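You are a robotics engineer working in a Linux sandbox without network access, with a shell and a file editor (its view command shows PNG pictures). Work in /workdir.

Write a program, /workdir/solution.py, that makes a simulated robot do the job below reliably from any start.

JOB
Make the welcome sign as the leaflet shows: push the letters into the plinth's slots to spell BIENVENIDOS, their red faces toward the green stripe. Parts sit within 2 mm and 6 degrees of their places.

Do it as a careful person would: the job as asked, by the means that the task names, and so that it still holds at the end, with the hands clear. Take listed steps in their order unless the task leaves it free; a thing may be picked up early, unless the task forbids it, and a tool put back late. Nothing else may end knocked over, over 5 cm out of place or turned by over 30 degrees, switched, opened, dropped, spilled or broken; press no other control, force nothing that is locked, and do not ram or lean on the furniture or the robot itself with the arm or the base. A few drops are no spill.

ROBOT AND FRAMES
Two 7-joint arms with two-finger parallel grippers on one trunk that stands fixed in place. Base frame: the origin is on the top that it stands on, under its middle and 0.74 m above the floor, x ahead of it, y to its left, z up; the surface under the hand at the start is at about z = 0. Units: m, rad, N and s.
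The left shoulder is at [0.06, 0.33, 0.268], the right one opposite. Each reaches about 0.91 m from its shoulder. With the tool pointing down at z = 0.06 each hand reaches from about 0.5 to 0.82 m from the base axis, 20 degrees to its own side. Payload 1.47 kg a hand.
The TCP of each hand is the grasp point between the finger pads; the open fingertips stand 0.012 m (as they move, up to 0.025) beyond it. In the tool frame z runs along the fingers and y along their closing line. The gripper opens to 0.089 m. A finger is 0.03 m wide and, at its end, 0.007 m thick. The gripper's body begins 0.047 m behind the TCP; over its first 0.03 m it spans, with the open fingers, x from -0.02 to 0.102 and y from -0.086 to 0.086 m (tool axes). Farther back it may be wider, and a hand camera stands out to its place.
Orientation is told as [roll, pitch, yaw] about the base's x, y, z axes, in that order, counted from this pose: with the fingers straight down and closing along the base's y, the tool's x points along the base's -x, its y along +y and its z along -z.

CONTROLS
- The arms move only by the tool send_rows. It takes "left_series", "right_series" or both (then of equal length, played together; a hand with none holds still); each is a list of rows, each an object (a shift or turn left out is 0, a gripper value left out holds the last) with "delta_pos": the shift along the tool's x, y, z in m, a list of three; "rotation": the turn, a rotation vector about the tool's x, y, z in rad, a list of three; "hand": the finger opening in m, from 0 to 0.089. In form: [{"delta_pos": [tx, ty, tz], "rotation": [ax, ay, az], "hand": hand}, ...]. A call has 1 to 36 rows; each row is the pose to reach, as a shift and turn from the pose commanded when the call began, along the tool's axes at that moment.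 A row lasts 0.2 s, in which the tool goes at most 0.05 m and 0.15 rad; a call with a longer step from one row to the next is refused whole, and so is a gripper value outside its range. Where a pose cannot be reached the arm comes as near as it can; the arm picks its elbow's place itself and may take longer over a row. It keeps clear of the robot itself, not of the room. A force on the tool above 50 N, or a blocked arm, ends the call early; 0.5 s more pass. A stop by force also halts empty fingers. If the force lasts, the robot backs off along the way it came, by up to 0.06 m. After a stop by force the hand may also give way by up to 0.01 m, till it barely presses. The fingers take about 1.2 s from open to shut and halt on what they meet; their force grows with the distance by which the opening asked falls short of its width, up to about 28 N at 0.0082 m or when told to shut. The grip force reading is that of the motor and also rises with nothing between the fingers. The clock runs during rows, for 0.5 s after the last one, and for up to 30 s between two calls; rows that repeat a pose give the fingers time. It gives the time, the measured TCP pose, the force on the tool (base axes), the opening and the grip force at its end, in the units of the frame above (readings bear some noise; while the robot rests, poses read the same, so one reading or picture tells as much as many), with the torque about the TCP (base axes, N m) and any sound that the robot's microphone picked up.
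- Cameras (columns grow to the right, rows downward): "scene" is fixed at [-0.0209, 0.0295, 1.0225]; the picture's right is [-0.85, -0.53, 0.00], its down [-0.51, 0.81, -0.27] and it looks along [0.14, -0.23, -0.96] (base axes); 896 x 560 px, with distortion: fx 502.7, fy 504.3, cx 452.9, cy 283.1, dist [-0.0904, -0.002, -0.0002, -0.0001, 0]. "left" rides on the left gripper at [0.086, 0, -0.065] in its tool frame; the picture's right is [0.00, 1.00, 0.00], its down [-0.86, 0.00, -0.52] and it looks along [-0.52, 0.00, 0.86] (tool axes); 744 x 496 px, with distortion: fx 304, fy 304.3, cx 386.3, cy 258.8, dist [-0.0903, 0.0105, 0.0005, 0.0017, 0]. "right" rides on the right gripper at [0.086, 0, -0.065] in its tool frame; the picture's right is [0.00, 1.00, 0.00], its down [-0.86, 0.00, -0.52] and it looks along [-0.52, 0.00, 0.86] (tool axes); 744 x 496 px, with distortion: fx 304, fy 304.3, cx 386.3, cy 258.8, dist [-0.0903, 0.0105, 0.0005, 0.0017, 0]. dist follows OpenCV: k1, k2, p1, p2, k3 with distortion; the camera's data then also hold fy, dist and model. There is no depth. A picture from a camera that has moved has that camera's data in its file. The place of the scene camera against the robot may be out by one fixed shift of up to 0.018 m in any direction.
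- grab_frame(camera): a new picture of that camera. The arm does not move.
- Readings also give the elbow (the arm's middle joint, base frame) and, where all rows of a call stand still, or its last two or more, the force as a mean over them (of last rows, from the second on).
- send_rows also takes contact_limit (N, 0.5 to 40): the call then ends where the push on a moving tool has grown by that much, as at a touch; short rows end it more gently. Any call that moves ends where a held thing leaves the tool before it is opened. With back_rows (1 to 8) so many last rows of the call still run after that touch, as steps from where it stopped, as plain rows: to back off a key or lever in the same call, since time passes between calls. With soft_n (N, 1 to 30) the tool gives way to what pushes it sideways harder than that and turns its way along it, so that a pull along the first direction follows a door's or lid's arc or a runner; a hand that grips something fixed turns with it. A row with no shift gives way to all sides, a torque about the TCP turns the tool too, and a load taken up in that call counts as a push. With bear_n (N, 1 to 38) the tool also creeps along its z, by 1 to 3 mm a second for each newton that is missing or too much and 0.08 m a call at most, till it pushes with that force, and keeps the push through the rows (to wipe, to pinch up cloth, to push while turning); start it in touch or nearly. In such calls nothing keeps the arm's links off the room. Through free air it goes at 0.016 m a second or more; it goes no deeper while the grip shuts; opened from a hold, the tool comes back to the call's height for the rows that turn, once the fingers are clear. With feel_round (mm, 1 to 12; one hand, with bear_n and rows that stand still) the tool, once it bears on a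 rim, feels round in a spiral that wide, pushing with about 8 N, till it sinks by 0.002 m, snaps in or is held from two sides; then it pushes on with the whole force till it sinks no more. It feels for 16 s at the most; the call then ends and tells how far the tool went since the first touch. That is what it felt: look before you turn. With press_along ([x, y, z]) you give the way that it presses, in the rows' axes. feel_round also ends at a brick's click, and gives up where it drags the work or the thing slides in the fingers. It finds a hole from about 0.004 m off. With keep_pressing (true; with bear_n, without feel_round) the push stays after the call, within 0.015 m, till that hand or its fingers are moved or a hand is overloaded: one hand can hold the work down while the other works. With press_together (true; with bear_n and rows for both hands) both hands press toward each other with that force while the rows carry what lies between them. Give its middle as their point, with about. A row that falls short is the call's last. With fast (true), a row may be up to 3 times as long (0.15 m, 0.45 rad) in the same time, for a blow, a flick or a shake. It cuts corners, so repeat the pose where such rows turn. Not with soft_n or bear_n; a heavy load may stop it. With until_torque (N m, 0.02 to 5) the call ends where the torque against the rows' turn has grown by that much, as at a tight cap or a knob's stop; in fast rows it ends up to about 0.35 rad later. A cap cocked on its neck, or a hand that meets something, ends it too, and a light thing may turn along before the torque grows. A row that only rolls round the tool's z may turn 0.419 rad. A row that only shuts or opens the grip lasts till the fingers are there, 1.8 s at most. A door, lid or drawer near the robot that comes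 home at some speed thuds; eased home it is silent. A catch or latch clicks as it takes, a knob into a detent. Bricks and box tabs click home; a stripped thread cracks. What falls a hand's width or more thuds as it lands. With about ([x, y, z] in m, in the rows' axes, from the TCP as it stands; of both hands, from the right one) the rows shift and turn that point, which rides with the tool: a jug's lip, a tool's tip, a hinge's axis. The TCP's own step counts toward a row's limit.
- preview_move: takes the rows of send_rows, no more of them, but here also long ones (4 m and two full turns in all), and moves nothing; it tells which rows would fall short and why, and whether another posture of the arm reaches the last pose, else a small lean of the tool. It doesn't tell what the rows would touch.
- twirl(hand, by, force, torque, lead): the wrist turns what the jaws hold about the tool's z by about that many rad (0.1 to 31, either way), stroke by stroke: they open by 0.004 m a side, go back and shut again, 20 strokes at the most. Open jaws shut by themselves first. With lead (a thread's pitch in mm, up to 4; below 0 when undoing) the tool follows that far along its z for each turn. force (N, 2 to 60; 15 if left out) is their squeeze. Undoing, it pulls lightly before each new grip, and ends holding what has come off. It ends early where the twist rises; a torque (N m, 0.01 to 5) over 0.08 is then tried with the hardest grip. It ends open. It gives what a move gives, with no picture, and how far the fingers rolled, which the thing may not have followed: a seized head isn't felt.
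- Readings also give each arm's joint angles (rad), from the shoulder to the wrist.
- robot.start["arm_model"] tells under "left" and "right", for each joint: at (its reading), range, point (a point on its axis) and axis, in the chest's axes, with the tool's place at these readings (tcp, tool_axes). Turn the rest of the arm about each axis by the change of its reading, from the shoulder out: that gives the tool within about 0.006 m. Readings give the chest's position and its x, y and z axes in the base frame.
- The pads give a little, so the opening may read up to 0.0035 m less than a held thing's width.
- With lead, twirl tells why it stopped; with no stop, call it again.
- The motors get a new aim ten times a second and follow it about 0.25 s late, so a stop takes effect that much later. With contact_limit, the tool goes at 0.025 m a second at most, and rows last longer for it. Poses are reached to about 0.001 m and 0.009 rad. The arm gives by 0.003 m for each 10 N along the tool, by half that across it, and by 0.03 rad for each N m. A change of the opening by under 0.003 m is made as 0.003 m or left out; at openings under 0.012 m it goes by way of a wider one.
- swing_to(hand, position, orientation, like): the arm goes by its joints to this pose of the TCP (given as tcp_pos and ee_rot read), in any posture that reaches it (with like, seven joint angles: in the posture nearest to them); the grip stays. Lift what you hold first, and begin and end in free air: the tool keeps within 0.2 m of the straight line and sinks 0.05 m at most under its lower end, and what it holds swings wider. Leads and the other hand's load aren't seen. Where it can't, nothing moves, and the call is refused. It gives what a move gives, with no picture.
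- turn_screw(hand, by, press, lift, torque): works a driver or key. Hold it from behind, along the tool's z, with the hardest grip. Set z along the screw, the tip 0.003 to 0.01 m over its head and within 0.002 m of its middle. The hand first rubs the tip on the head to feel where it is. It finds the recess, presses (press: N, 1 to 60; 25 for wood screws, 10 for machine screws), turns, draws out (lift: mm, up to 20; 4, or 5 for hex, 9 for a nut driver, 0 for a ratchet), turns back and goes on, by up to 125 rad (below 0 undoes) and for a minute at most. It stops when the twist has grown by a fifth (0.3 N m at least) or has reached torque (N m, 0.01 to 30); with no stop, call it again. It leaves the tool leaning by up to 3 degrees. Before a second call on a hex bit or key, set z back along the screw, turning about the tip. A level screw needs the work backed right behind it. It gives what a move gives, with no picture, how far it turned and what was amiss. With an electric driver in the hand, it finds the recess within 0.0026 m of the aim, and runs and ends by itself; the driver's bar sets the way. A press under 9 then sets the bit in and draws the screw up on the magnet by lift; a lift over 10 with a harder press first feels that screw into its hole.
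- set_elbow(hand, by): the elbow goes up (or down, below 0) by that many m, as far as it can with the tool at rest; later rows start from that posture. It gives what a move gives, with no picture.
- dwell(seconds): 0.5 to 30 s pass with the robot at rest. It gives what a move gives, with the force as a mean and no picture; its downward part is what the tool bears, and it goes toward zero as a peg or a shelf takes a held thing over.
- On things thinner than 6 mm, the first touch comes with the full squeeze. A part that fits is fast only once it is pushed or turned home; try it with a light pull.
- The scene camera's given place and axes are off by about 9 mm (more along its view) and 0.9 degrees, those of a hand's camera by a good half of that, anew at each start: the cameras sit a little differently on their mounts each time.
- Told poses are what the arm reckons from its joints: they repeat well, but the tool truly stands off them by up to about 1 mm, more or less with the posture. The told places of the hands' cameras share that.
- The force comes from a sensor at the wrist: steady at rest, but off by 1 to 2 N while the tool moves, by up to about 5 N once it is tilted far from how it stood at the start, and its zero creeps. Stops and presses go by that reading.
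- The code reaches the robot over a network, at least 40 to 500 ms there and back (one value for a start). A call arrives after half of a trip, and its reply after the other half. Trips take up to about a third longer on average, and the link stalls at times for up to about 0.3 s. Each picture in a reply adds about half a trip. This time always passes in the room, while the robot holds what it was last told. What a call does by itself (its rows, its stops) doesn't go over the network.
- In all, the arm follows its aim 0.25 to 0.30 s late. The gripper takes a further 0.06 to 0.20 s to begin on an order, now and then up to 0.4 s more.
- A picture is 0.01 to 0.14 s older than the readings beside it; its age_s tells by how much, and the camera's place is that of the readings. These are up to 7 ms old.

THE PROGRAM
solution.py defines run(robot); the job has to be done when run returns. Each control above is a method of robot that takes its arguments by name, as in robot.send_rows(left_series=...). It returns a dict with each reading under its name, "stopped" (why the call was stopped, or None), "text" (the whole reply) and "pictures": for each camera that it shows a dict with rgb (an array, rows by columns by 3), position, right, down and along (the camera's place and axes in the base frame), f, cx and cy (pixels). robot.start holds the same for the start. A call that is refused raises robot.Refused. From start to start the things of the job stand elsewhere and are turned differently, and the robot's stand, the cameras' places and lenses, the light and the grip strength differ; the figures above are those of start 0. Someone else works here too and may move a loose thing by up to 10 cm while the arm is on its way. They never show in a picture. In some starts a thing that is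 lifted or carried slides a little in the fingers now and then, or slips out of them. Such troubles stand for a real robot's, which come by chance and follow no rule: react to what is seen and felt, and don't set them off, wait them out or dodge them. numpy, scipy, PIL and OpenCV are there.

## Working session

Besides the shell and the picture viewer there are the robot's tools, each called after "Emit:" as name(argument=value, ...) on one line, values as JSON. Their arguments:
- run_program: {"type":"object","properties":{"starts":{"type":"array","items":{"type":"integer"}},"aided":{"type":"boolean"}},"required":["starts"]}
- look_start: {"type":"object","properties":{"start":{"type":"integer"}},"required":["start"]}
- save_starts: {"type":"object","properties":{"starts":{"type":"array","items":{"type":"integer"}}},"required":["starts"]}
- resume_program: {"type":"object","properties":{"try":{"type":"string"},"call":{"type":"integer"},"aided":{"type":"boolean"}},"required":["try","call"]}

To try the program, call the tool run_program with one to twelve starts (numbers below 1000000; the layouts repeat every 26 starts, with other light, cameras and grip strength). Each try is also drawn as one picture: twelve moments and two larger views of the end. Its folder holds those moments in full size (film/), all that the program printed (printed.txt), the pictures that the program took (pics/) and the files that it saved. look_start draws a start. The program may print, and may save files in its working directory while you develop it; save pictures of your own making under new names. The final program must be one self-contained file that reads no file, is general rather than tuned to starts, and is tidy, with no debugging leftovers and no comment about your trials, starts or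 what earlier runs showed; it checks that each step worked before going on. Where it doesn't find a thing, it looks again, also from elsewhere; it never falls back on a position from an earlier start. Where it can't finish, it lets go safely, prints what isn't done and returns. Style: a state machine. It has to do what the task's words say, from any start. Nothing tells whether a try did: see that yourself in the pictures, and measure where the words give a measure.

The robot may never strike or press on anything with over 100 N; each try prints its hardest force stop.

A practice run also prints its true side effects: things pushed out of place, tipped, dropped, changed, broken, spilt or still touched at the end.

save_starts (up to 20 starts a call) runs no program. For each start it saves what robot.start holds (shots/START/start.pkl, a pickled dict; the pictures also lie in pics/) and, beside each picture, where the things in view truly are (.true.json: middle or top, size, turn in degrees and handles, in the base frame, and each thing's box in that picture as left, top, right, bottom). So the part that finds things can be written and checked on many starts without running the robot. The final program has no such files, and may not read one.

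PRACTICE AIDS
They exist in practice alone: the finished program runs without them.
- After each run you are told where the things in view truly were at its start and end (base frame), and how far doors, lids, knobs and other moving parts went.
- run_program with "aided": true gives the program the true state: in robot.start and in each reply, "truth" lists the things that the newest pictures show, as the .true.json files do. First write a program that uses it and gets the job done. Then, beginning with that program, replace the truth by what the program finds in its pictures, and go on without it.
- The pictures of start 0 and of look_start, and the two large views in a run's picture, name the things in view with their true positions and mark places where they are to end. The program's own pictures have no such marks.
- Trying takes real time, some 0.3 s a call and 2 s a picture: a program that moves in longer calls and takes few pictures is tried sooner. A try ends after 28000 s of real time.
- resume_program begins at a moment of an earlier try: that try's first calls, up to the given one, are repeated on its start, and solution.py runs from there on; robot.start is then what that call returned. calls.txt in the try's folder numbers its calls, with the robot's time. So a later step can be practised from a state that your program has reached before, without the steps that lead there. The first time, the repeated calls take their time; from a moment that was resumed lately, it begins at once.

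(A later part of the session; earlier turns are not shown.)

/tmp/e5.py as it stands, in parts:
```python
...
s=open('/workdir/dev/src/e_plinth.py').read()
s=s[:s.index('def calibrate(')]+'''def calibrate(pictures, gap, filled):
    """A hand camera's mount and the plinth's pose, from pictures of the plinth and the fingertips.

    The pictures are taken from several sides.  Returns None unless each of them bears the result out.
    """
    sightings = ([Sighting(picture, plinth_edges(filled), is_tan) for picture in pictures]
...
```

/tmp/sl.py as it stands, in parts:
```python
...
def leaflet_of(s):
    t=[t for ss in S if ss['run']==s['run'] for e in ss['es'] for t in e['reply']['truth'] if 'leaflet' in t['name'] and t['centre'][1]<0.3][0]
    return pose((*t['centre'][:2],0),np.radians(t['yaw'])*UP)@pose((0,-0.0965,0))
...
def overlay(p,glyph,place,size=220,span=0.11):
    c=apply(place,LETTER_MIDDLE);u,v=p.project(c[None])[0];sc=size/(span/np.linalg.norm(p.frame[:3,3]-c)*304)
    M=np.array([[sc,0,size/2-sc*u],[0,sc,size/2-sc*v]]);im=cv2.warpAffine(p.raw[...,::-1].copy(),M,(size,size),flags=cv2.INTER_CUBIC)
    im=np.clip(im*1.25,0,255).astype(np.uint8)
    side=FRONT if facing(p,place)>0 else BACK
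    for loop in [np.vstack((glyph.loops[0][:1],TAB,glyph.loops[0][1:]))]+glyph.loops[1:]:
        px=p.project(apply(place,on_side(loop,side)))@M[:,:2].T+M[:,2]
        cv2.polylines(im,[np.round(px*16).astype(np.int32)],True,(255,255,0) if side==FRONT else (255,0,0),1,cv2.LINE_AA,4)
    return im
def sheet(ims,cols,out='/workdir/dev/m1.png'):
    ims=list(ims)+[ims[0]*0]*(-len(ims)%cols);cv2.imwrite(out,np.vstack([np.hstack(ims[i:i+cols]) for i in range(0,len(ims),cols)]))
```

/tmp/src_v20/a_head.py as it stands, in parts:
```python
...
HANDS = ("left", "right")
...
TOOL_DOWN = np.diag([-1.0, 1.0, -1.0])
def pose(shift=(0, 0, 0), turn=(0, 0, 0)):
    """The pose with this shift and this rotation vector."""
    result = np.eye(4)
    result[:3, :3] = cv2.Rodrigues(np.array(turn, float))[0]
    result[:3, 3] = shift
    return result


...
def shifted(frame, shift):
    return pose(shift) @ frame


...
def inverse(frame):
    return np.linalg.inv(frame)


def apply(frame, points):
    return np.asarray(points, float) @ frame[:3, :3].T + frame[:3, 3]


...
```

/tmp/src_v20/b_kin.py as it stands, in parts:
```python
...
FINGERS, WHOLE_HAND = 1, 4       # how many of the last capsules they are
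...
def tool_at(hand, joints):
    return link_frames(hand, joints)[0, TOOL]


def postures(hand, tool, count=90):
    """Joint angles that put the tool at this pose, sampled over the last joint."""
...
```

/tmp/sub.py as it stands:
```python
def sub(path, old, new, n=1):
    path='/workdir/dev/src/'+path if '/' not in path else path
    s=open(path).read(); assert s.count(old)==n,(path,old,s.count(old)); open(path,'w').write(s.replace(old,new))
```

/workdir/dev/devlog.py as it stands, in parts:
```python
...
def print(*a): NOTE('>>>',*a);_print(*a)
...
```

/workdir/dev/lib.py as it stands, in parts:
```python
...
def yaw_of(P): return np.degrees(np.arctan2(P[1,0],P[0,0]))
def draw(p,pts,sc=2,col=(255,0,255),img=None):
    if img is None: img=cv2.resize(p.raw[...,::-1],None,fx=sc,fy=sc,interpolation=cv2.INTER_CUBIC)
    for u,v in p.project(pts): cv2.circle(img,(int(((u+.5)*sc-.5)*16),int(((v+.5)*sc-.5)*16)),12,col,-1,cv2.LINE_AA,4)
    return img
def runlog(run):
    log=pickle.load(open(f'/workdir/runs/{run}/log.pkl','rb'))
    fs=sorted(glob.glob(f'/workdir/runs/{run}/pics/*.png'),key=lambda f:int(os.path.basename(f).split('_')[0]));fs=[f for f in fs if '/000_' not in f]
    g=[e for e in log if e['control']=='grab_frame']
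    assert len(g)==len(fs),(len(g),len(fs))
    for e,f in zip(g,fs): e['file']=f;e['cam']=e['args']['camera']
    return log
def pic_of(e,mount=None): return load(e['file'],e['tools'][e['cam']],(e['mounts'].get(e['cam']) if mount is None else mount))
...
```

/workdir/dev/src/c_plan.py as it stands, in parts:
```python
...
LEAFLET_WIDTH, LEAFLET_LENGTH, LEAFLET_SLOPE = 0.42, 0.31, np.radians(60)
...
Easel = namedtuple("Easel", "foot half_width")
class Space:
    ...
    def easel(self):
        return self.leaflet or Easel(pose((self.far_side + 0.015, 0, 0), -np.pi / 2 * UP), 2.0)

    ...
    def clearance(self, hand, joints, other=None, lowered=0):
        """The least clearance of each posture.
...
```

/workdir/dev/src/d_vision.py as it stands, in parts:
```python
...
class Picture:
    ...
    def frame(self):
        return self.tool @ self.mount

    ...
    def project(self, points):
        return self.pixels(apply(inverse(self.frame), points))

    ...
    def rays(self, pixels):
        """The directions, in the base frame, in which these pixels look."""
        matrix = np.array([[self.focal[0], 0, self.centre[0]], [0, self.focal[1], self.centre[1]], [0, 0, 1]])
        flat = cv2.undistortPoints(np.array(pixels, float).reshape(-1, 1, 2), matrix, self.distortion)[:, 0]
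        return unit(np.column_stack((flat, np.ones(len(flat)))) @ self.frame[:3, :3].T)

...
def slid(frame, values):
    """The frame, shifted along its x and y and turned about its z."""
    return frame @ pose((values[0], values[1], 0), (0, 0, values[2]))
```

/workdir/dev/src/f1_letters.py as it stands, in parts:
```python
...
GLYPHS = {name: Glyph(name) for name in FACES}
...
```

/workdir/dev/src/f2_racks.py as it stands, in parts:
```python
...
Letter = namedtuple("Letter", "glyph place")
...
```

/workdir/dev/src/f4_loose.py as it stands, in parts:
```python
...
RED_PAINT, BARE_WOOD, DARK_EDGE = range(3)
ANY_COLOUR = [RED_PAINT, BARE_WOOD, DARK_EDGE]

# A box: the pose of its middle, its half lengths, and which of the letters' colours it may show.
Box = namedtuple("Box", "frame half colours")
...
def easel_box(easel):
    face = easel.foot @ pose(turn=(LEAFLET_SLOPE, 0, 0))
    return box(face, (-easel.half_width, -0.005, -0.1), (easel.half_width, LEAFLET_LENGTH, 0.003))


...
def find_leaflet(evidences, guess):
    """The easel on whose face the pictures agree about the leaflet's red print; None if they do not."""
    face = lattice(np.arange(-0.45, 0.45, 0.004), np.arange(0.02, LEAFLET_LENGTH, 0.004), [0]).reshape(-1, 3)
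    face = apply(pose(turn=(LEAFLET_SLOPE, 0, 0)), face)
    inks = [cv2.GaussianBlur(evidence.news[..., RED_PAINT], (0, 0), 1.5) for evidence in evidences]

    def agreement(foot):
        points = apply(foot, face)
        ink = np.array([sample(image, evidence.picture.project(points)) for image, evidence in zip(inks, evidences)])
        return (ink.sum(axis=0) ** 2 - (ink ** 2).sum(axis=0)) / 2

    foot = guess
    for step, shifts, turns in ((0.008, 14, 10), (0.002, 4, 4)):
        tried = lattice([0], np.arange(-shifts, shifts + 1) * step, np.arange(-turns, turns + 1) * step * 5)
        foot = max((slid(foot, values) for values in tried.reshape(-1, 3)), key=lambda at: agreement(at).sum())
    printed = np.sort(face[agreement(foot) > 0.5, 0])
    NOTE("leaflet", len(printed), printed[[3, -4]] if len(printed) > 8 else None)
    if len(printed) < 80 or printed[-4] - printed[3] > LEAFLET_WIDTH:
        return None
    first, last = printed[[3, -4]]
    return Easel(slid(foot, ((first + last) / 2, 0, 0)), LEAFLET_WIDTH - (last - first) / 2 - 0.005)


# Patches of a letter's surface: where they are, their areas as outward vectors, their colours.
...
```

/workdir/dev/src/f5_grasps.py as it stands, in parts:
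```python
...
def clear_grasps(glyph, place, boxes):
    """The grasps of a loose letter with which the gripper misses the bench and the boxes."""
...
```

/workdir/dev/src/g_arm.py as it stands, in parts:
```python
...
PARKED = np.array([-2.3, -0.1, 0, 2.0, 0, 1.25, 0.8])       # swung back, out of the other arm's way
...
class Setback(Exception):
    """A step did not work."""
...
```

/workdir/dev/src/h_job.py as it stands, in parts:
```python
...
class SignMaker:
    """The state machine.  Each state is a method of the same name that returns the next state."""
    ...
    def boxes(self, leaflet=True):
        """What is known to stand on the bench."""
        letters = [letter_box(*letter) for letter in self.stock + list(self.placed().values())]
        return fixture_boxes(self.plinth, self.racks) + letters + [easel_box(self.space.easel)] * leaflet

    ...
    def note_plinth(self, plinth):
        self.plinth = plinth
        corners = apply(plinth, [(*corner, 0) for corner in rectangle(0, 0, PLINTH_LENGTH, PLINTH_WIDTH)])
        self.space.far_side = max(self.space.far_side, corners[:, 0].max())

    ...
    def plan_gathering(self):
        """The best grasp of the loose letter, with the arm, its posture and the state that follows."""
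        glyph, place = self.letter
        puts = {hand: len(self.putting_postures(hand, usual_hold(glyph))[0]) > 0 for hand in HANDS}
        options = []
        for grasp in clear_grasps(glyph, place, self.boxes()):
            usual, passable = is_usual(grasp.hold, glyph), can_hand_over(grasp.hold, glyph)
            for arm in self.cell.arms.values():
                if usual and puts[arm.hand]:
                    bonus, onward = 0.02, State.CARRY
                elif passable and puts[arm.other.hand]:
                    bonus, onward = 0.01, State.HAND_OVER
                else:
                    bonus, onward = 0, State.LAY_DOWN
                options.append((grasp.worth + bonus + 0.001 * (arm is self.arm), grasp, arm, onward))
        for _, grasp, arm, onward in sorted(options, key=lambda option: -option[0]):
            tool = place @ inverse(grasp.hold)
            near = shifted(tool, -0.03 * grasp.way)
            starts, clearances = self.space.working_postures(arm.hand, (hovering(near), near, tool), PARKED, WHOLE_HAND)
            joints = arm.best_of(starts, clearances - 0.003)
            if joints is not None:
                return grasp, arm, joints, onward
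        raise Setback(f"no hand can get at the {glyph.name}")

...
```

```bash
cd /workdir; grep -n "INJECTED" -A135 runs/021_start5/notes.txt | grep -v "pic \|fit_" | cut -c1-200 | head -120; grep -n "INJECTED" -B8 -A32 runs/021_start15/notes.txt | grep -v "pic \|fit_" | cut -c1-200
```

```text
219:>>> CARRY: INJECTED V
220-== RECOVER
221-   #168 272.0 send_ r [191.3 113.9 222.4] [-1.2 0.6 91.0] F[0.0, 0.6, 0.1] g30.0   
222-   #169 272.9 send_ r [191.3 113.9 222.4] [-1.2 0.6 91.0] F[0.0, 0.6, 0.0] g30.0   
223-   #170 273.8 send_ r [191.3 113.9 222.4] [-1.2 0.6 91.0] F[0.0, 0.6, 0.0] g30.0   
224-== FIND_LEAFLET
225-   #171 276.8 swing r [150.3 -5.7 198.7] [2.1 1.5 -162.9] F[-0.3, 0.5, 0.3] g30.0 q[1.7,-0.4,-0.3,2.5,-0.2,1.1,1.2]  
226-   #172 279.9 swing r [150.0 -118.1 201.8] [-1.4 4.2 -35.9] F[-0.4, 0.3, 0.5] g30.0 q[2.0,-1.2,-0.7,2.8,-0.6,1.4,-0.8]  
227-   #173 281.5 swing r [356.7 -109.0 339.6] [-0.3 -35.0 -29.7] F[0.0, 0.8, 0.0] g30.0 q[1.4,-0.5,-0.3,2.3,-0.8,1.5,-1.4]  
229-   #176 284.9 swing r [339.9 -170.2 339.4] [0.1 -35.0 0.0] F[-0.1, 0.7, -0.1] g30.0 q[1.4,-1.0,-0.3,2.6,-0.9,1.3,-1.9]  
231-   #179 288.0 swing r [226.3 -211.7 221.0] [0.4 -0.8 9.8] F[-0.4, 0.3, 0.1] g30.0 q[1.4,-1.2,-0.5,2.8,-0.5,1.5,-2.1]  
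232-   #180 289.5 swing r [356.5 -232.1 339.5] [0.2 -34.9 29.8] F[-0.4, 0.7, 0.0] g30.0 q[1.3,-1.5,-0.6,2.7,-0.9,1.3,-2.6]  
234-leaflet 415 [-0.17   0.182]
235-== SEARCH
236-   #183 295.1 swing r [150.8 -36.8 202.3] [0.9 0.4 51.6] F[-0.1, 0.4, 0.2] g30.0 q[2.0,-0.7,-0.6,2.6,-0.4,1.1,-2.4]  
237-   #184 296.9 swing r [202.0 118.4 215.4] [0.1 -0.1 29.9] F[-0.4, 0.2, 0.1] g30.0 q[2.3,0.0,-1.0,2.1,0.0,1.1,-2.4]  
239-   #187 302.9 swing r [182.7 107.3 215.0] [0.1 -0.1 -150.3] F[-0.2, 0.4, 0.2] g30.0 q[2.3,-0.1,-1.0,2.1,-0.1,1.1,0.8]  
241-rough [0.1759 0.1751 0.043 ] [0.1746 0.1927 0.0395] (np.float64(1076.1894445901326), np.float64(0.09015926274557305))
242-   #190 307.6 swing r [184.2 197.8 189.3] [0.2 -15.0 -150.3] F[0.4, -0.1, 0.2] g30.0 q[1.8,0.5,-0.6,1.5,0.4,1.4,0.5]  
244-   #193 312.2 swing r [236.8 135.2 194.7] [-0.4 -18.5 -30.0] F[-0.2, 0.8, 0.0] g30.0 q[1.7,0.2,-0.4,1.9,-0.3,1.1,-1.2]  
245-   #194 313.4 swing r [165.2 193.4 189.6] [-0.3 -15.0 -7.1] F[-0.7, 0.9, -0.2] g30.0 q[1.8,0.3,-0.3,1.9,-0.2,1.1,-1.5]  
247-   #197 317.2 swing r [312.1 206.8 199.8] [2.0 -5.6 33.5] F[-0.1, 0.9, 0.2] g30.0 q[0.8,0.4,0.4,1.7,-0.2,1.0,-2.5]  
248-   #198 318.9 swing r [150.7 223.5 197.5] [2.3 -6.5 80.1] F[-0.3, 0.5, 0.2] g30.0 q[0.5,0.5,1.1,1.8,-0.4,1.0,-2.8]  
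249-   #199 320.4 swing r [174.9 182.1 189.9] [-0.1 -15.3 90.0] F[-0.1, 0.2, 0.0] g30.0 q[-0.1,0.6,1.5,2.1,-0.8,0.8,-2.8]  
251-close 3 [0.174  0.1932 0.0384] (np.float64(1499.953797105367), np.float64(0.11325658670149115)) [ 1. -0. -0.]
252-== GATHER
253-   vs truth ('v', [-1.0, 0.2, 1.4], 90) tilt 90
254-gather right LAY_DOWN (0.020999999999999998, 0.009, array([-0.0006,  0.    , -1.    ]), np.float64(0.011797677786241662)) [-6.1844  0.      8.0213] [-1.      0.      0.0035]
255-   #202 330.1 swing r [295.6 182.3 211.3] [4.2 -3.8 -0.8] F[-0.2, 0.4, 0.0] g30.0 q[0.2,0.6,1.2,1.8,-0.6,1.1,-1.6]  
256-   #203 332.9 swing r [173.9 176.1 190.3] [0.1 0.0 -91.8] F[-0.3, 0.3, 0.0] g30.0 q[0.3,0.5,1.2,1.9,-0.5,1.1,0.2]  
257-   #204 334.2 send_ r [174.0 176.2 190.4] [0.1 0.0 -91.8] F[-0.4, 0.3, 0.1] g20.9   
258-   #205 339.0 send_ r [173.6 176.0 86.1] [0.1 0.0 -91.8] F[-0.4, 0.8, 0.0] g20.9  cont=8 
259-   #206 341.3 send_ r [173.9 176.0 56.2] [0.1 -0.1 -91.8] F[-0.5, 0.5, 0.4] g20.9  cont=4 
260-   #207 342.6 send_ r [173.9 176.1 56.4] [0.1 0.0 -91.8] F[-0.3, 0.5, 0.4] g8.7   
261-   #208 344.3 send_ r [174.3 176.5 86.7] [0.1 0.0 -91.8] F[-0.2, 0.5, 0.0] g8.7   
262-   #209 346.6 send_ r [173.3 176.7 189.6] [0.1 0.0 -91.7] F[0.0, 0.3, 0.2] g8.7   
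263-== LAY_DOWN
264->>> The V has to be put down and gripped afresh.
265-   #210 348.6 swing r [222.6 206.4 225.0] [0.0 0.1 -81.4] F[-0.3, 0.5, -0.3] g8.7 q[0.4,0.6,1.1,1.6,-0.5,1.3,-0.1]  
266-   #211 351.1 swing r [318.6 11.4 189.9] [-45.1 0.1 -7.5] F[-0.6, 0.4, 0.0] g8.7 q[0.3,0.8,1.1,1.5,-0.7,2.1,-1.5]  
267-   #212 353.5 send_ r [318.8 11.7 66.6] [-45.1 0.0 -7.5] F[-0.1, 0.6, 0.1] g8.7   
268-   #213 357.1 send_ r [318.6 11.5 31.0] [-45.1 0.0 -7.5] F[0.0, 0.6, 0.4] g9.1  cont=3 the force on the tool changed by as much as was asked
269-   #214 357.9 send_ r [318.8 11.3 32.3] [-45.1 0.0 -7.6] F[0.1, 0.7, -0.1] g9.1   
270-   #215 359.2 send_ r [318.8 11.3 32.2] [-45.1 0.0 -7.6] F[0.0, 0.8, -0.1] g25.5   
271-   #216 361.1 send_ r [323.7 46.5 67.2] [-45.1 0.0 -7.5] F[-0.1, 0.3, -0.1] g25.5   
272-   #217 363.6 send_ r [323.2 46.6 189.6] [-45.1 0.0 -7.5] F[0.0, 0.3, 0.2] g25.5   
273-   #218 364.7 send_ r [323.1 46.5 189.5] [-45.1 0.0 -7.5] F[0.0, 0.4, 0.3] g29.6   
274-== FIND_LEAFLET
275-== SEARCH
276-   #219 367.5 swing r [150.0 59.4 250.9] [-0.7 -3.3 13.3] F[-0.4, 0.7, 0.3] g29.6 q[1.6,-0.3,-0.2,2.2,-0.1,1.1,-1.9]  
277-   #220 369.6 swing r [311.2 0.2 214.7] [0.0 0.3 -7.4] F[-0.3, 0.5, 0.0] g29.6 q[2.4,-0.6,-1.2,2.2,-0.6,1.2,-1.6]  
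279-   #223 374.2 swing r [242.1 5.6 196.1] [-8.3 5.2 -127.8] F[-0.2, 0.5, 0.1] g29.6 q[1.1,-0.3,-0.1,2.5,0.2,0.9,0.0]  
280-   #224 376.5 swing r [289.1 3.2 214.6] [0.0 0.0 172.6] F[-0.1, 0.7, 0.3] g29.6 q[-0.1,-0.4,1.0,2.3,0.4,1.1,0.8]  
282-rough [ 0.2962 -0.0031  0.005 ] [ 0.3009 -0.0044  0.0063] (np.float64(1816.7157480898702), np.float64(0.03847192387073513))
283-   #227 381.4 swing r [244.0 105.7 216.6] [-0.7 2.7 -178.0] F[0.0, 0.9, 0.1] g29.6 q[-0.3,0.0,1.5,2.1,-0.1,1.0,1.2]  
284-   #228 382.7 swing r [335.7 -9.0 199.3] [0.1 -14.9 172.4] F[0.3, 0.6, 0.3] g29.6 q[-0.7,0.5,1.6,2.1,-0.2,1.2,1.2]  
286-   #231 387.3 swing r [287.9 28.0 199.0] [-0.1 -14.8 -67.6] F[-0.3, 0.7, -0.2] g29.6 q[-0.6,-0.1,1.6,2.1,-0.1,1.2,-0.9]  
288-   #234 391.8 swing r [280.4 -144.2 195.1] [-1.7 -4.0 -16.9] F[-0.6, 0.9, -0.1] g29.6 q[0.7,-0.6,0.1,2.7,-0.0,1.1,-2.1]  
289-   #235 393.6 swing r [279.9 -32.3 199.5] [-0.1 -14.7 52.6] F[-0.1, 0.6, -0.1] g29.6 q[1.5,-0.6,-0.5,2.7,-0.4,0.8,-2.8]  
291-close 3 [ 0.3012 -0.0045  0.0047] (np.float64(1915.1762207534302), np.float64(0.04142281060959679)) [-0.   -1.   -0.01]
292-== GATHER
293-   vs truth ('v', [0.2, 0.5, -0.5], 90) tilt 90
294-gather right HAND_OVER (np.float64(0.0508), np.float64(0.038799999999999994), array([-0., -0., -1.]), np.float64(0.009799994342894306)) [-0.      3.4922  3.    ] [0. 1. 0.]
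295-   #238 401.3 swing r [255.0 -138.1 197.0] [-3.4 1.5 11.1] F[-0.5, 0.8, -0.1] g29.6 q[1.6,-0.8,-0.7,2.6,-0.5,1.3,-2.1]  
296-   #239 403.9 swing r [331.1 112.6 256.1] [-4.8 6.3 -101.2] F[-0.3, 0.4, -0.2] g29.6 q[2.1,0.3,-1.2,1.9,0.4,1.2,-0.7]  
297-   #240 406.0 swing r [322.2 -8.2 189.5] [0.0 -0.2 170.4] F[-0.4, 0.5, -0.1] g29.6 q[2.5,0.8,-1.8,2.2,0.8,1.3,0.4]  
298-   #241 407.3 send_ r [322.6 -8.1 189.9] [0.0 -0.2 170.5] F[-0.4, 0.7, 0.0] g50.5   
299-   #242 413.4 send_ r [322.9 -7.7 54.9] [0.0 -0.2 170.5] F[0.1, 0.7, 0.5] g50.5  cont=8 
300-   #243 415.6 send_ r [323.1 -8.2 24.6] [0.1 -0.2 170.5] F[-0.5, 0.4, 0.0] g50.5  cont=4 
301-   #244 417.1 send_ r [323.0 -8.3 24.7] [0.0 -0.2 170.5] F[-0.5, 0.2, 0.3] g38.8   
302-   #245 419.0 send_ r [322.6 -8.1 55.3] [0.0 -0.2 170.5] F[0.0, 0.4, -0.2] g38.8   
303-   #246 420.7 send_ r [322.5 -8.2 190.0] [0.0 -0.2 170.5] F[-0.2, 0.6, -0.2] g38.8   
304-== HAND_OVER
305-   #247 422.3 swing r [276.7 24.3 272.5] [-8.8 -16.4 175.1] F[-0.1, 0.3, 0.3] g38.8 q[2.5,0.7,-2.0,2.1,0.9,1.6,0.4]  
306-   #248 424.3 swing r [194.2 29.2 207.6] [4.3 -49.0 157.0] F[0.5, -0.3, 0.3] g38.8 q[2.1,0.0,-1.3,2.2,0.8,1.5,0.8]  
307-   #249 426.7 swing r [250.3 -12.3 235.7] [-0.3 -45.1 90.0] F[-0.4, 0.1, 0.0] g38.8 q[1.2,-0.8,-0.3,2.9,0.7,0.4,1.9]  
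309-held (np.float64(6438.138281495963), np.float64(0.016774391089188715)) [ 0.0494  0.5787 -0.118 ] [ 1.0053  0.     -0.    ] [0.2503 0.018  0.2369]
310-   #252 430.7 swing l [198.2 535.9 309.3] [7.5 -29.4 -40.3] F[-0.2, 0.3, 0.2] g29.6 q[-1.9,-0.8,0.3,2.5,0.6,1.8,0.8]  
311-   #253 432.8 swing l [292.4 260.3 240.7] [23.4 -9.8 -148.5] F[0.4, -0.1, 0.8] g29.6 q[-0.8,-1.1,0.5,2.7,0.8,1.7,-0.1]  
312-   #254 434.0 swing l [249.8 119.6 342.8] [43.9 0.4 179.9] F[0.6, -0.2, 1.5] g29.6 q[-0.6,-1.2,0.4,2.6,1.1,1.9,-0.2]  
313-   #255 435.3 send_ l [249.9 71.7 291.5] [44.1 0.2 179.9] F[0.4, -0.2, 1.4] g29.6   
314-   #256 438.0 send_ l [250.2 36.4 256.3] [44.2 0.2 180.0] F[0.5, -0.1, 1.1] g29.6  cont=5 
315-   #257 439.4 send_ l [250.1 36.2 256.6] [44.5 0.2 179.9] F[0.1, -1.5, 2.5] g8.7   
316-   #258 440.7 send_ r [250.1 -12.5 235.5] [-0.2 -45.1 90.0] F[-0.3, 0.0, 0.0] g54.7   
317-   #259 442.2 send_ r [250.1 -97.7 320.0] [-0.3 -45.2 90.0] F[-0.1, 0.2, 0.1] g54.7   
318-   #260 443.5 send_ r [249.8 -97.8 320.1] [-0.2 -45.2 90.1] F[-0.1, 0.1, 0.3] g30.0   
319-   #261 445.5 swing r [311.7 -215.6 201.4] [-17.1 -4.4 89.0] F[-0.4, 0.8, -0.1] g30.0 q[0.3,-1.0,0.2,2.9,0.1,0.9,2.0]  
320-   #262 448.4 swing r [150.3 -452.9 234.0] [9.0 -11.9 32.1] F[0.1, 0.5, -0.4] g30.0 q[-1.5,-1.1,0.2,2.8,0.3,1.7,1.1]  
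321-   #263 450.4 swing r [-215.1 -557.1 229.3] [11.8 -5.0 -12.4] F[-0.2, 0.5, 0.1] g30.0 q[-2.3,-0.2,-0.1,2.2,-0.1,1.3,1.0]  
322-   #264 451.5 swing r [-237.5 -663.0 279.3] [0.6 -0.6 2.3] F[0.0, 0.7, 0.0] g30.0 q[-2.2,-0.1,-0.1,2.0,-0.0,1.3,0.8]  
323-== CARRY
324-   #265 453.8 swing l [262.6 -51.8 234.3] [1.0 2.5 132.8] F[0.1, -0.1, 0.1] g9.1 q[-0.4,-0.6,1.2,2.2,0.7,1.2,-0.3]  
325-   #266 455.2 swing l [232.0 -128.9 189.9] [0.2 0.2 99.8] F[0.1, 0.0, 0.3] g9.1 q[-0.7,-0.4,1.8,2.0,0.5,1.1,-0.5]  
326-== ALIGN
327-   #267 456.3 send_ l [231.9 -128.7 179.1] [0.1 0.1 99.8] F[0.2, -0.1, 0.1] g9.1  cont=8 
330-spread [-1.4  0.6]
331-   #270 460.7 send_ l [233.1 -129.5 121.4] [0.2 0.2 99.8] F[0.2, -0.1, 0.4] g9.1  cont=8 
334-spread [-1.5  0.6]
335-   #273 463.5 send_ l [232.2 -129.2 108.2] [0.2 0.2 99.8] F[0.6, -0.2, 0.1] g9.1  cont=8 
336-   #274 465.8 send_ l [232.7 -129.9 102.5] [0.2 0.2 99.8] F[0.1, -0.4, 0.8] g9.1  cont=3 the force on the tool changed by as much as was asked
337-hold [ 0.1955  1.9509 -0.1634] [ 0.6794  1.5952 -0.4581]
338-   #275 466.7 send_ l [232.0 -128.1 110.3] [-0.3 0.4 99.9] F[0.4, -0.1, 0.1] g9.1   
339-== INSERT
340-   #276 467.6 send_ l [210.5 -131.5 110.7] [-0.3 0.4 99.8] F[0.5, -0.1, 0.2] g9.1   
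341-   #277 469.6 send_ l [210.1 -131.9 102.4] [-0.3 0.4 99.8] F[-0.2, 0.1, 0.7] g9.1  cont=5 the force on the tool changed by as much as was asked
342-short 11.3 [-0.8786 -0.0071]
343-   #278 471.5 send_ l [210.8 -134.0 101.7] [0.0 0.3 99.7] F[-1.2, 0.4, 10.3] g9.1  bear=10 soft=2 
344-   #279 475.7 send_ l [211.6 -133.9 91.1] [1.1 1.4 99.9] F[0.0, -0.1, 1.0] g9.1  bear=10 feel=5 it sank and bears again, or is held from two sides the left tool went since the first touch: [0.0008
345-   #280 477.5 send_ l [211.5 -133.7 90.9] [0.9 1.8 99.9] F[0.4, 1.0, 8.0] g9.1  bear=10 soft=2 
346-seated -0.2 [ 2.5467 -0.1869]
347-== RELEASE
348-   #281 479.2 send_ l [211.6 -133.6 90.9] [1.0 1.8 99.9] F[0.2, -0.4, 0.2] g30.0   
349-   #282 480.7 send_ l [211.2 -133.2 186.7] [1.1 1.2 99.9] F[0.2, -0.5, 0.3] g30.0   
350-== CHOOSE
351-choose E right [('right', 0.031)]
352-   #283 483.7 swing l [290.3 3.9 201.6] [0.1 0.1 124.9] F[0.5, 0.1, 0.1] g30.0 q[-0.2,-0.5,1.1,2.3,0.4,1.1,-0.4]  
353-   #284 486.0 swing l [312.2 289.6 221.8] [1.0 0.6 -153.3] F[0.6, -0.3, 0.1] g30.0 q[-0.7,-1.0,0.6,2.7,0.6,1.4,0.1]  
354-   #285 488.2 swing l [-22.7 548.6 443.8] [-9.0 -7.3 -3.1] F[0.2, 0.0, 0.0] g30.0 q[-1.7,-0.6,-0.2,1.9,-0.0,2.0,1.2]  
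110-   #96 192.9 send_ r [175.2 -465.0 70.1] [-0.1 -0.1 90.0] F[0.2, 0.2, -0.3] g29.7  cont=8 
111-   #97 194.6 send_ r [175.3 -464.9 70.2] [-0.1 -0.1 90.0] F[0.0, 0.0, 0.0] g8.7   
112-   #98 196.6 send_ r [175.3 -464.6 89.3] [-0.1 -0.1 90.0] F[0.0, 0.2, -0.2] g8.7   
113-   #99 198.5 send_ r [174.8 -465.2 190.2] [-0.1 -0.1 90.0] F[0.0, 0.3, 0.2] g8.7   
114-== CARRY
115-   #100 200.4 swing r [199.7 -417.3 202.8] [0.0 0.8 157.8] F[-0.3, -0.1, -0.1] g8.7 q[1.2,0.9,-2.4,2.7,-2.6,-1.3,1.9]  
116-   #101 204.2 send_ r [225.5 -357.2 189.9] [0.1 0.0 -90.9] F[-0.1, 0.2, -0.1] g16.1   
117-   #102 205.5 send_ r [225.4 -357.2 189.8] [0.1 0.0 -91.1] F[0.2, 0.1, 0.0] g0.0   
118:>>> CARRY: INJECTED I
119-== RECOVER
120-   #103 207.2 send_ r [225.4 -357.2 189.8] [0.1 0.0 -91.1] F[0.1, 0.2, -0.2] g29.9   
121-   #104 208.3 send_ r [225.4 -357.2 189.8] [0.1 0.0 -91.1] F[0.1, 0.3, -0.1] g29.9   
122-   #105 209.4 send_ r [225.4 -357.2 189.8] [0.1 0.0 -91.1] F[0.2, 0.3, -0.2] g29.9   
123-== FIND_LEAFLET
124-   #106 211.8 swing r [280.0 -486.0 206.8] [0.4 1.3 -135.0] F[0.1, 0.2, 0.0] g29.9 q[1.3,0.3,-2.2,2.3,-2.8,-1.1,1.3]  
125-   #107 214.3 swing r [290.9 -353.7 199.8] [-5.9 29.8 -77.1] F[0.1, 0.0, 0.2] g29.9 q[0.4,0.1,-1.0,2.2,-2.7,-1.3,0.6]  
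126-   #108 217.0 swing r [324.1 -269.0 339.1] [-0.2 -34.9 29.9] F[0.3, 0.1, 0.4] g29.9 q[-0.0,-0.7,-0.1,2.3,-2.8,-1.0,-0.7]  
128-   #111 221.3 swing r [307.6 -208.0 338.3] [-0.5 -35.0 0.2] F[0.3, 0.1, 0.2] g29.9 q[-0.5,-0.9,0.5,2.3,-2.7,-1.0,-0.1]  
130-   #114 225.7 swing r [324.5 -147.1 338.6] [0.1 -35.1 -30.2] F[-0.4, 0.1, 0.1] g29.9 q[-0.9,-1.0,1.0,2.0,-2.7,-1.2,0.6]  
132-leaflet 390 [-0.182  0.19 ]
133-== SEARCH
134-   #117 230.8 swing r [233.5 -135.7 238.4] [-0.1 0.5 -24.9] F[-0.1, 0.4, -0.3] g29.9 q[-0.8,-0.7,1.0,2.3,-2.5,-1.3,0.4]  
135-   #118 234.2 swing r [279.6 -70.1 209.8] [21.3 -48.7 -29.6] F[0.3, -0.1, 0.1] g29.9 q[0.5,-0.8,0.8,2.9,-0.5,0.6,-1.2]  
136-   #119 236.8 swing r [234.6 -367.3 215.6] [0.2 0.1 -30.2] F[0.3, 0.3, 0.0] g29.9 q[0.1,-1.2,-0.2,2.9,-0.2,1.5,-2.6]  
138-   #122 242.8 swing r [215.2 -356.5 215.1] [0.3 0.2 149.8] F[0.2, 0.0, -0.2] g29.9 q[-0.7,-1.4,0.4,2.9,0.3,1.6,-0.1]  
140-rough [ 0.2694 -0.4017  0.005 ] [ 0.275  -0.4209  0.0049] (np.float64(396.843583567756), np.float64(0.04104650421917226))
141-   #125 248.7 swing r [305.5 -439.2 198.4] [-0.2 -14.9 149.7] F[-0.2, 0.1, -0.4] g29.9 q[-0.9,-0.5,0.4,2.5,0.2,1.3,-0.1]  
143-   #128 253.0 swing r [181.9 -486.5 207.0] [-1.1 -3.5 160.3] F[0.1, 0.0, -0.6] g29.9 q[-0.8,-1.0,-0.1,2.8,-0.1,1.4,-0.5]  
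144-   #129 255.3 swing r [275.1 -385.7 198.0] [0.0 -15.1 -90.1] F[0.0, 0.2, 0.0] g29.9 q[0.2,-1.0,-0.2,2.9,-0.4,1.3,-1.3]  
146-   #132 261.9 swing r [244.7 -438.9 198.3] [0.1 -14.8 30.1] F[0.4, 0.2, -0.4] g29.9 q[-1.0,-1.1,0.2,2.9,0.4,1.3,1.6]  
148-close 3 [ 0.2755 -0.421   0.0047] (np.float64(465.67889425685235), np.float64(0.041314416478014544)) [-0.02  1.   -0.  ]
149-== GATHER
150-   vs truth ('i', [-0.5, -0.0, -0.5], 90) tilt 90
```

View /workdir/runs/021_start15/film.png

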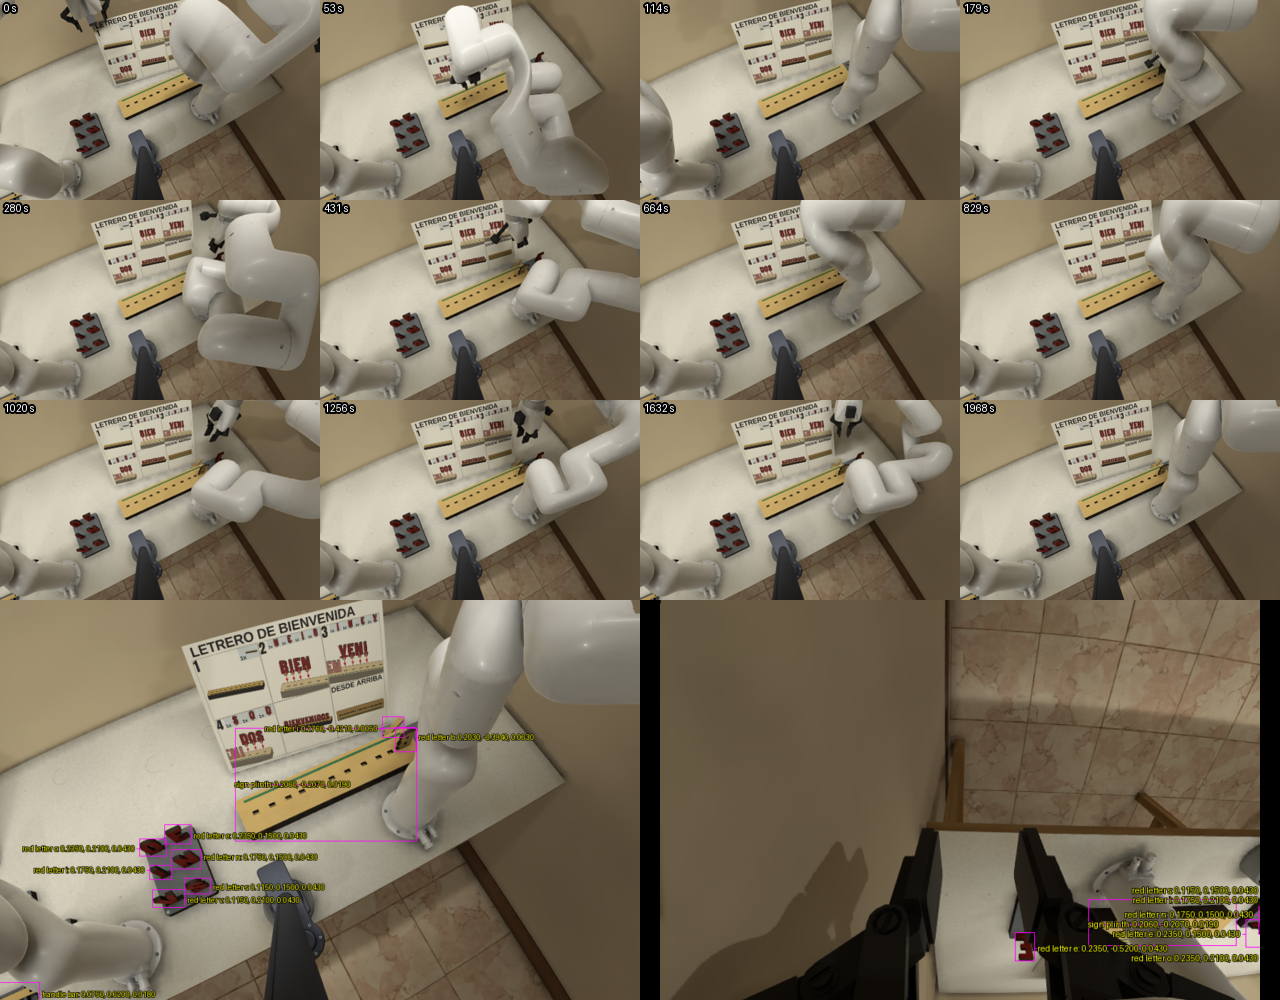

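```bash
cd /workdir; sed -i 's/side=FRONT if facing(p,place)>0 else BACK/side=FRONT if (apply(place,LETTER_MIDDLE)-p.frame[:3,3])@place[:3,1]>0 else BACK/' /tmp/sl.py; cat > /tmp/fake.py <<'E'
class FakeRobot:
    class Refused(Exception): pass
    def __init__(s):
        s.start={}
        for h in HANDS:
            T=tool_at(h,PARKED);s.start.update({h+'_tcp_pos':T[:3,3],h+'_ee_rot':Rotation.from_matrix(T[:3,:3]@TOOL_DOWN).as_euler('xyz'),h+'_joint angles':PARKED,h+'_finger_gap':0.03})
def job_for(s):
    j=SignMaker(FakeRobot());d=s['es'][0]['job'];j.note_plinth(d['plinth']);j.racks=d['racks'];j.stock=[Letter(GLYPHS[g],p) for g,p in d['stock']];j.empty=list(range(min(d['filled'],10),11))
    j.space.leaflet=Easel(leaflet_of(s),0.215);return j
def job_at(e):
    d=e['job'];j=SignMaker(FakeRobot());j.note_plinth(d['plinth']);j.racks=d['racks'];j.stock=[Letter(GLYPHS[g],p) for g,p in d['stock']];j.empty=d['empty']
    j.space.leaflet=d['leaflet'] and Easel(*d['leaflet']);j.letter=Letter(GLYPHS[d['letter']],d['place']);j.hold=d['hold'];j.cell.readings.update(e['reply']);return j
E
cat > /tmp/t56.py <<'E'
exec(open('/tmp/sl.py').read());exec(open('/tmp/fake.py').read())
log=[e for e in runlog('021_start15') if 'n' in e]
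es=[e for e in log if e['control']=='grab_frame' and 120<e['n']<136]
cv2.imwrite('/workdir/dev/m1.png',np.vstack([np.hstack([cv2.imread(e['file']) for e in es[i:i+2]]) for i in (0,2)]))
e=[e for e in log if e['n']==140][0];j=job_at(e)
print(j.space.leaflet.foot[:3,3],yaw_of(j.space.leaflet.foot),j.space.leaflet.half_width,[t for e in log[100:120] for t in e['reply'].get('truth',[]) if 'leaflet' in t['name']][:1])
G=list(clear_grasps(*j.letter,j.boxes()));print(len(G))
for g in G[:20]:
    tool=j.letter.place@inverse(g.hold);near=shifted(tool,-0.03*g.way)
    print(g.width,g.opening,tool[:3,2].round(2),tool[:3,0].round(2),[ (len(postures(h,tool)),j.space.clearance(h,postures(h,tool),PARKED,WHOLE_HAND).max() if len(postures(h,tool)) else 0) for h in HANDS])
E
python3 /tmp/t56.py
```

```text
[ 0.3095 -0.2118  0.    ] -97.4484513367007 0.22899999999999981 [{'name': 'leaflet', 'centre': [0.409, -0.225, 0.133], 'size': [0.42, 0.193, 0.265], 'yaw': -98.0, 'tilt': 0, 'foot_top_z': [0.0, 0.265]}]
0
```

View /workdir/dev/m1.png

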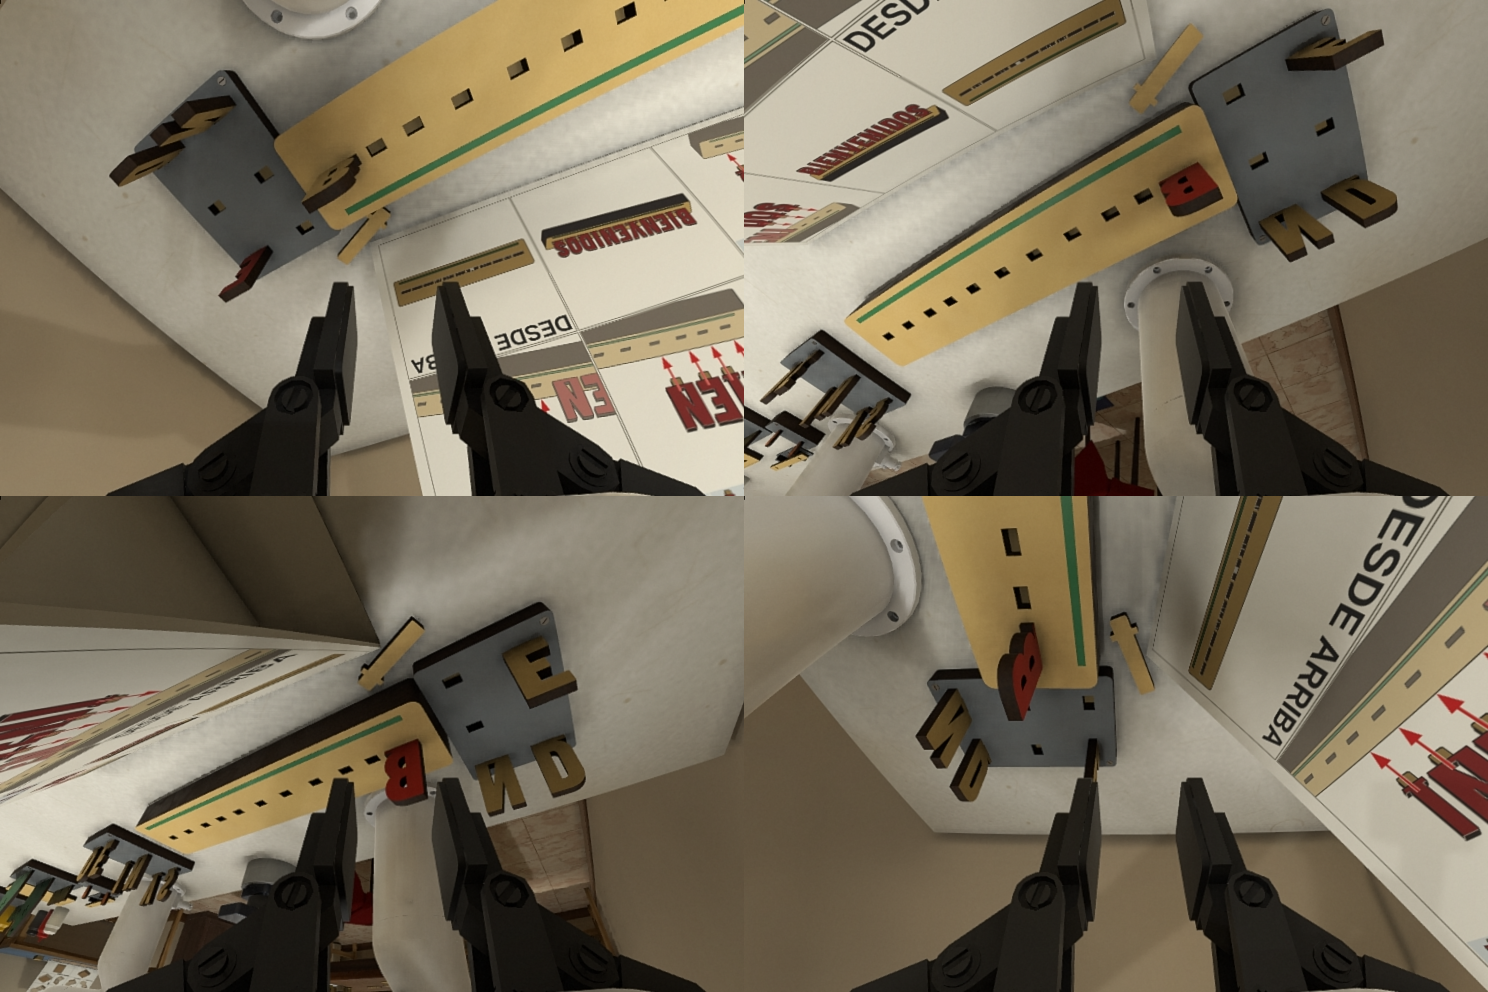

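```bash
cd /workdir; cat > /tmp/t57.py <<'E'
exec(open('/tmp/sl.py').read());exec(open('/tmp/fake.py').read())
log=[e for e in runlog('021_start15') if 'n' in e]
es=[e for e in log if e['control']=='grab_frame' and 120<e['n']<136]
def tri(obs):
    A=np.zeros((3,3));b=np.zeros(3)
    for e,uv in obs:
        p=pic_of(e);d=p.rays([uv])[0];M=np.eye(3)-np.outer(d,d);A+=M;b+=M@p.frame[:3,3]
    x=np.linalg.solve(A,b);return x,[(pic_of(e).project(x[None])[0]-uv).round(1) for e,uv in obs]
c=tri(list(zip(es,[(378,243),(412,57),(380,149),(409,154)])));print(c)
e=[e for e in log if e['n']==140][0];j=job_at(e);F=j.space.leaflet.foot
print(apply(inverse(F),c[0]))
ims=[]
for e in es[:4]+[e for e in log if e['control']=='grab_frame' and 107<e['n']<116][:2]:
    p=pic_of(e);face=F@pose(turn=(LEAFLET_SLOPE,0,0))
    pts=[(x,y,0) for x in np.linspace(-.21,.21,60) for y in (0,0.3)]+[(x,y,0) for x in (-.21,.21) for y in np.linspace(0,.3,40)]
    ims.append(draw(p,apply(face,pts),1))
sheet(ims,2)
E
python3 /tmp/t57.py
```

```text
(array([ 0.2895, -0.4171,  0.0037]), [array([-4.7,  0.6]), array([-4.3, -1.4]), array([-3.7, -0.6]), array([-3. ,  0.5])])
[0.2062 0.0068 0.0037]
```

View /workdir/dev/m1.png

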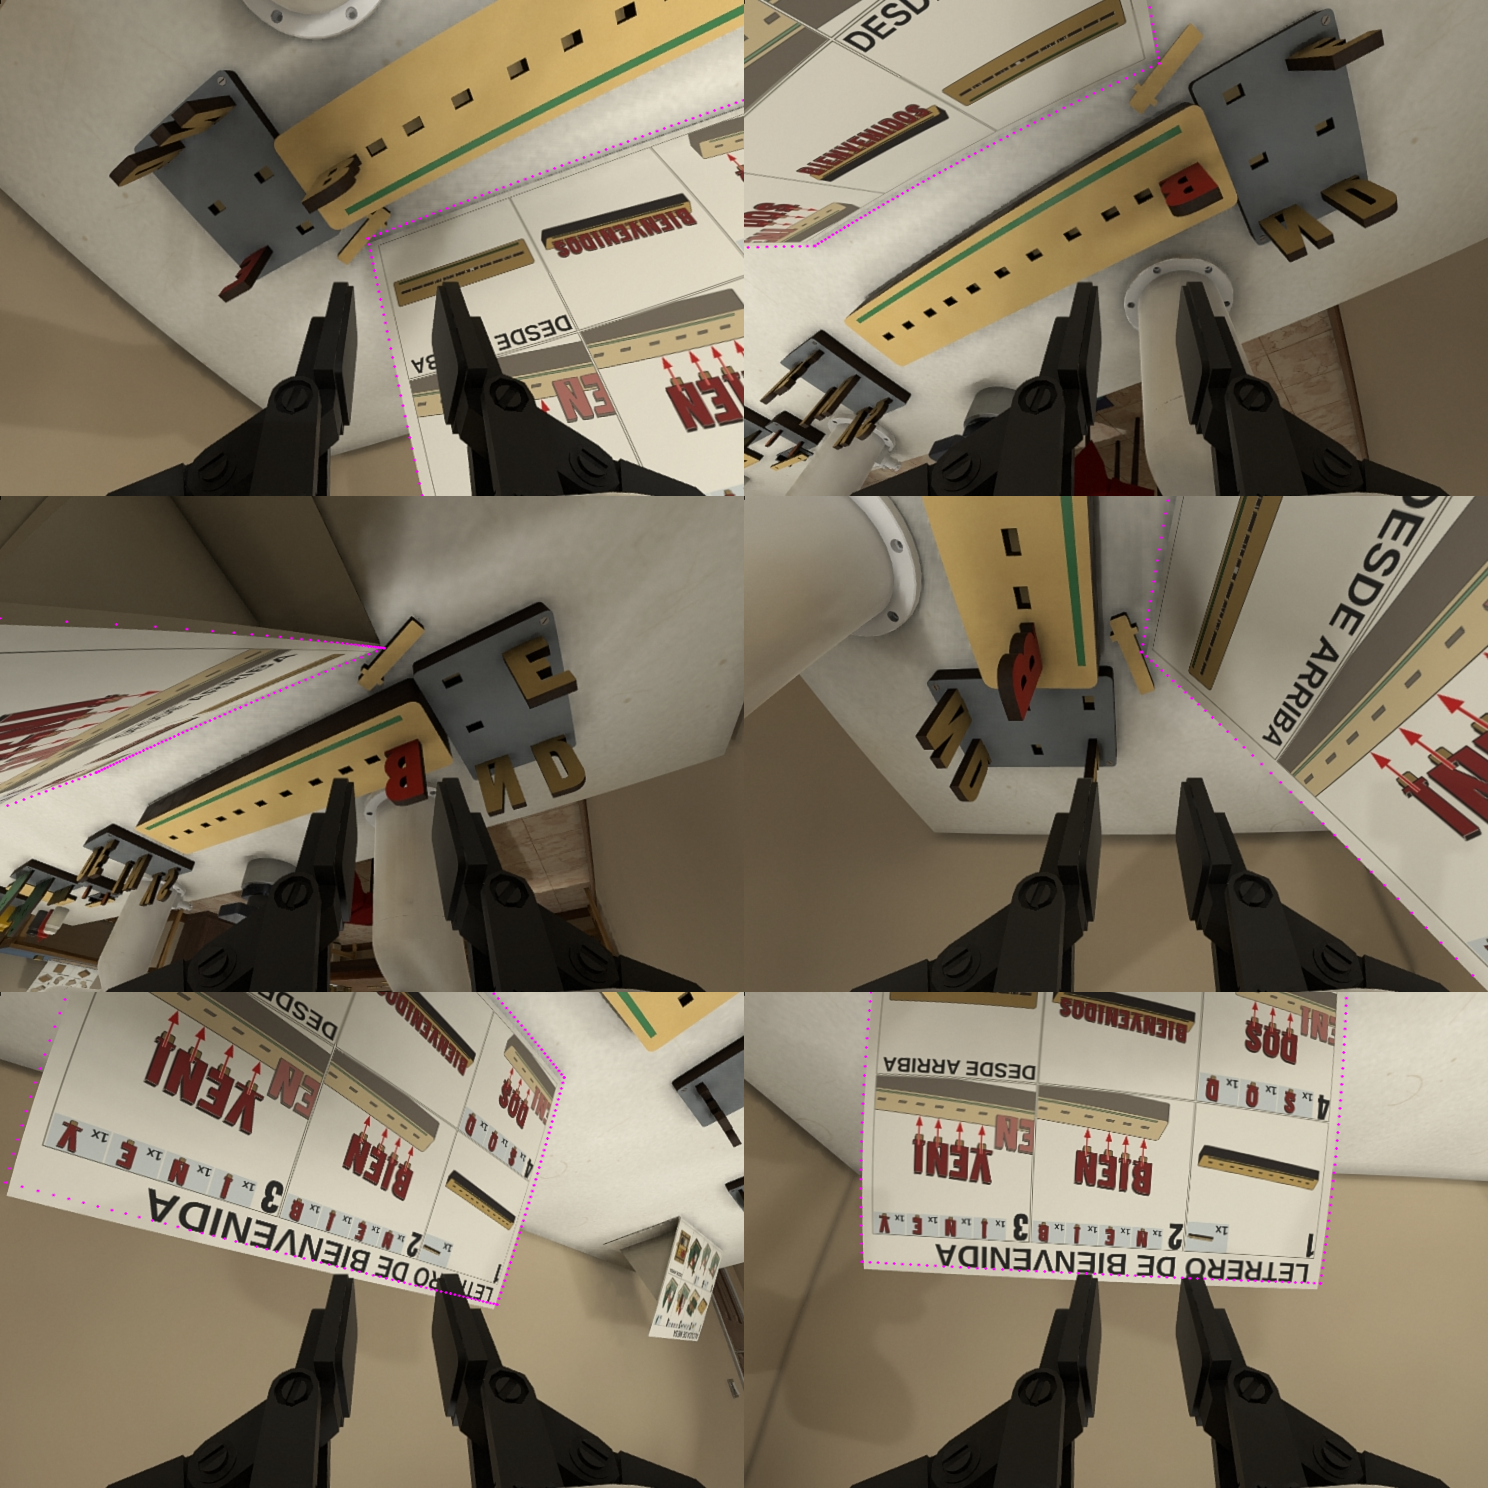

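```bash
cd /workdir; cat > /tmp/e.py <<'E'
exec(open('/tmp/sub.py').read())
sub('f4_loose.py','''    if len(printed) < 80 or printed[-4] - printed[3] > LEAFLET_WIDTH:
        return None
    first, last = printed[[3, -4]]
    return Easel(slid(foot, ((first + last) / 2, 0, 0)), LEAFLET_WIDTH - (last - first) / 2 - 0.005)
''','''    if len(printed) < 80 or printed[-4] - printed[3] > LEAFLET_WIDTH:
        return None
    first, last = printed[[3, -4]]
    doubt = abs(PRINT_WIDTH - (last - first)) + 0.002
    return Easel(slid(foot, ((first + last) / 2, 0, 0)), (LEAFLET_WIDTH + doubt) / 2)
''')
sub('f4_loose.py','''ANY_COLOUR = [RED_PAINT, BARE_WOOD, DARK_EDGE]
''','''ANY_COLOUR = [RED_PAINT, BARE_WOOD, DARK_EDGE]
PRINT_WIDTH = 0.372             # of the red print in the middle of the leaflet
''')
sub('f4_loose.py','(-easel.half_width, -0.005, -0.1), (easel.half_width, LEAFLET_LENGTH, 0.003))','(-easel.half_width, 0, -0.1), (easel.half_width, LEAFLET_LENGTH, 0.001))')
sub('h_job.py','''        raise Setback(f"no hand can get at the {glyph.name}")''','''        self.setbacks += 10
        raise Setback(f"no hand can get at the {glyph.name}")''')
E
python3 /tmp/e.py; dev/build.sh dev/devlog.py
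```

```text
(no output)
```

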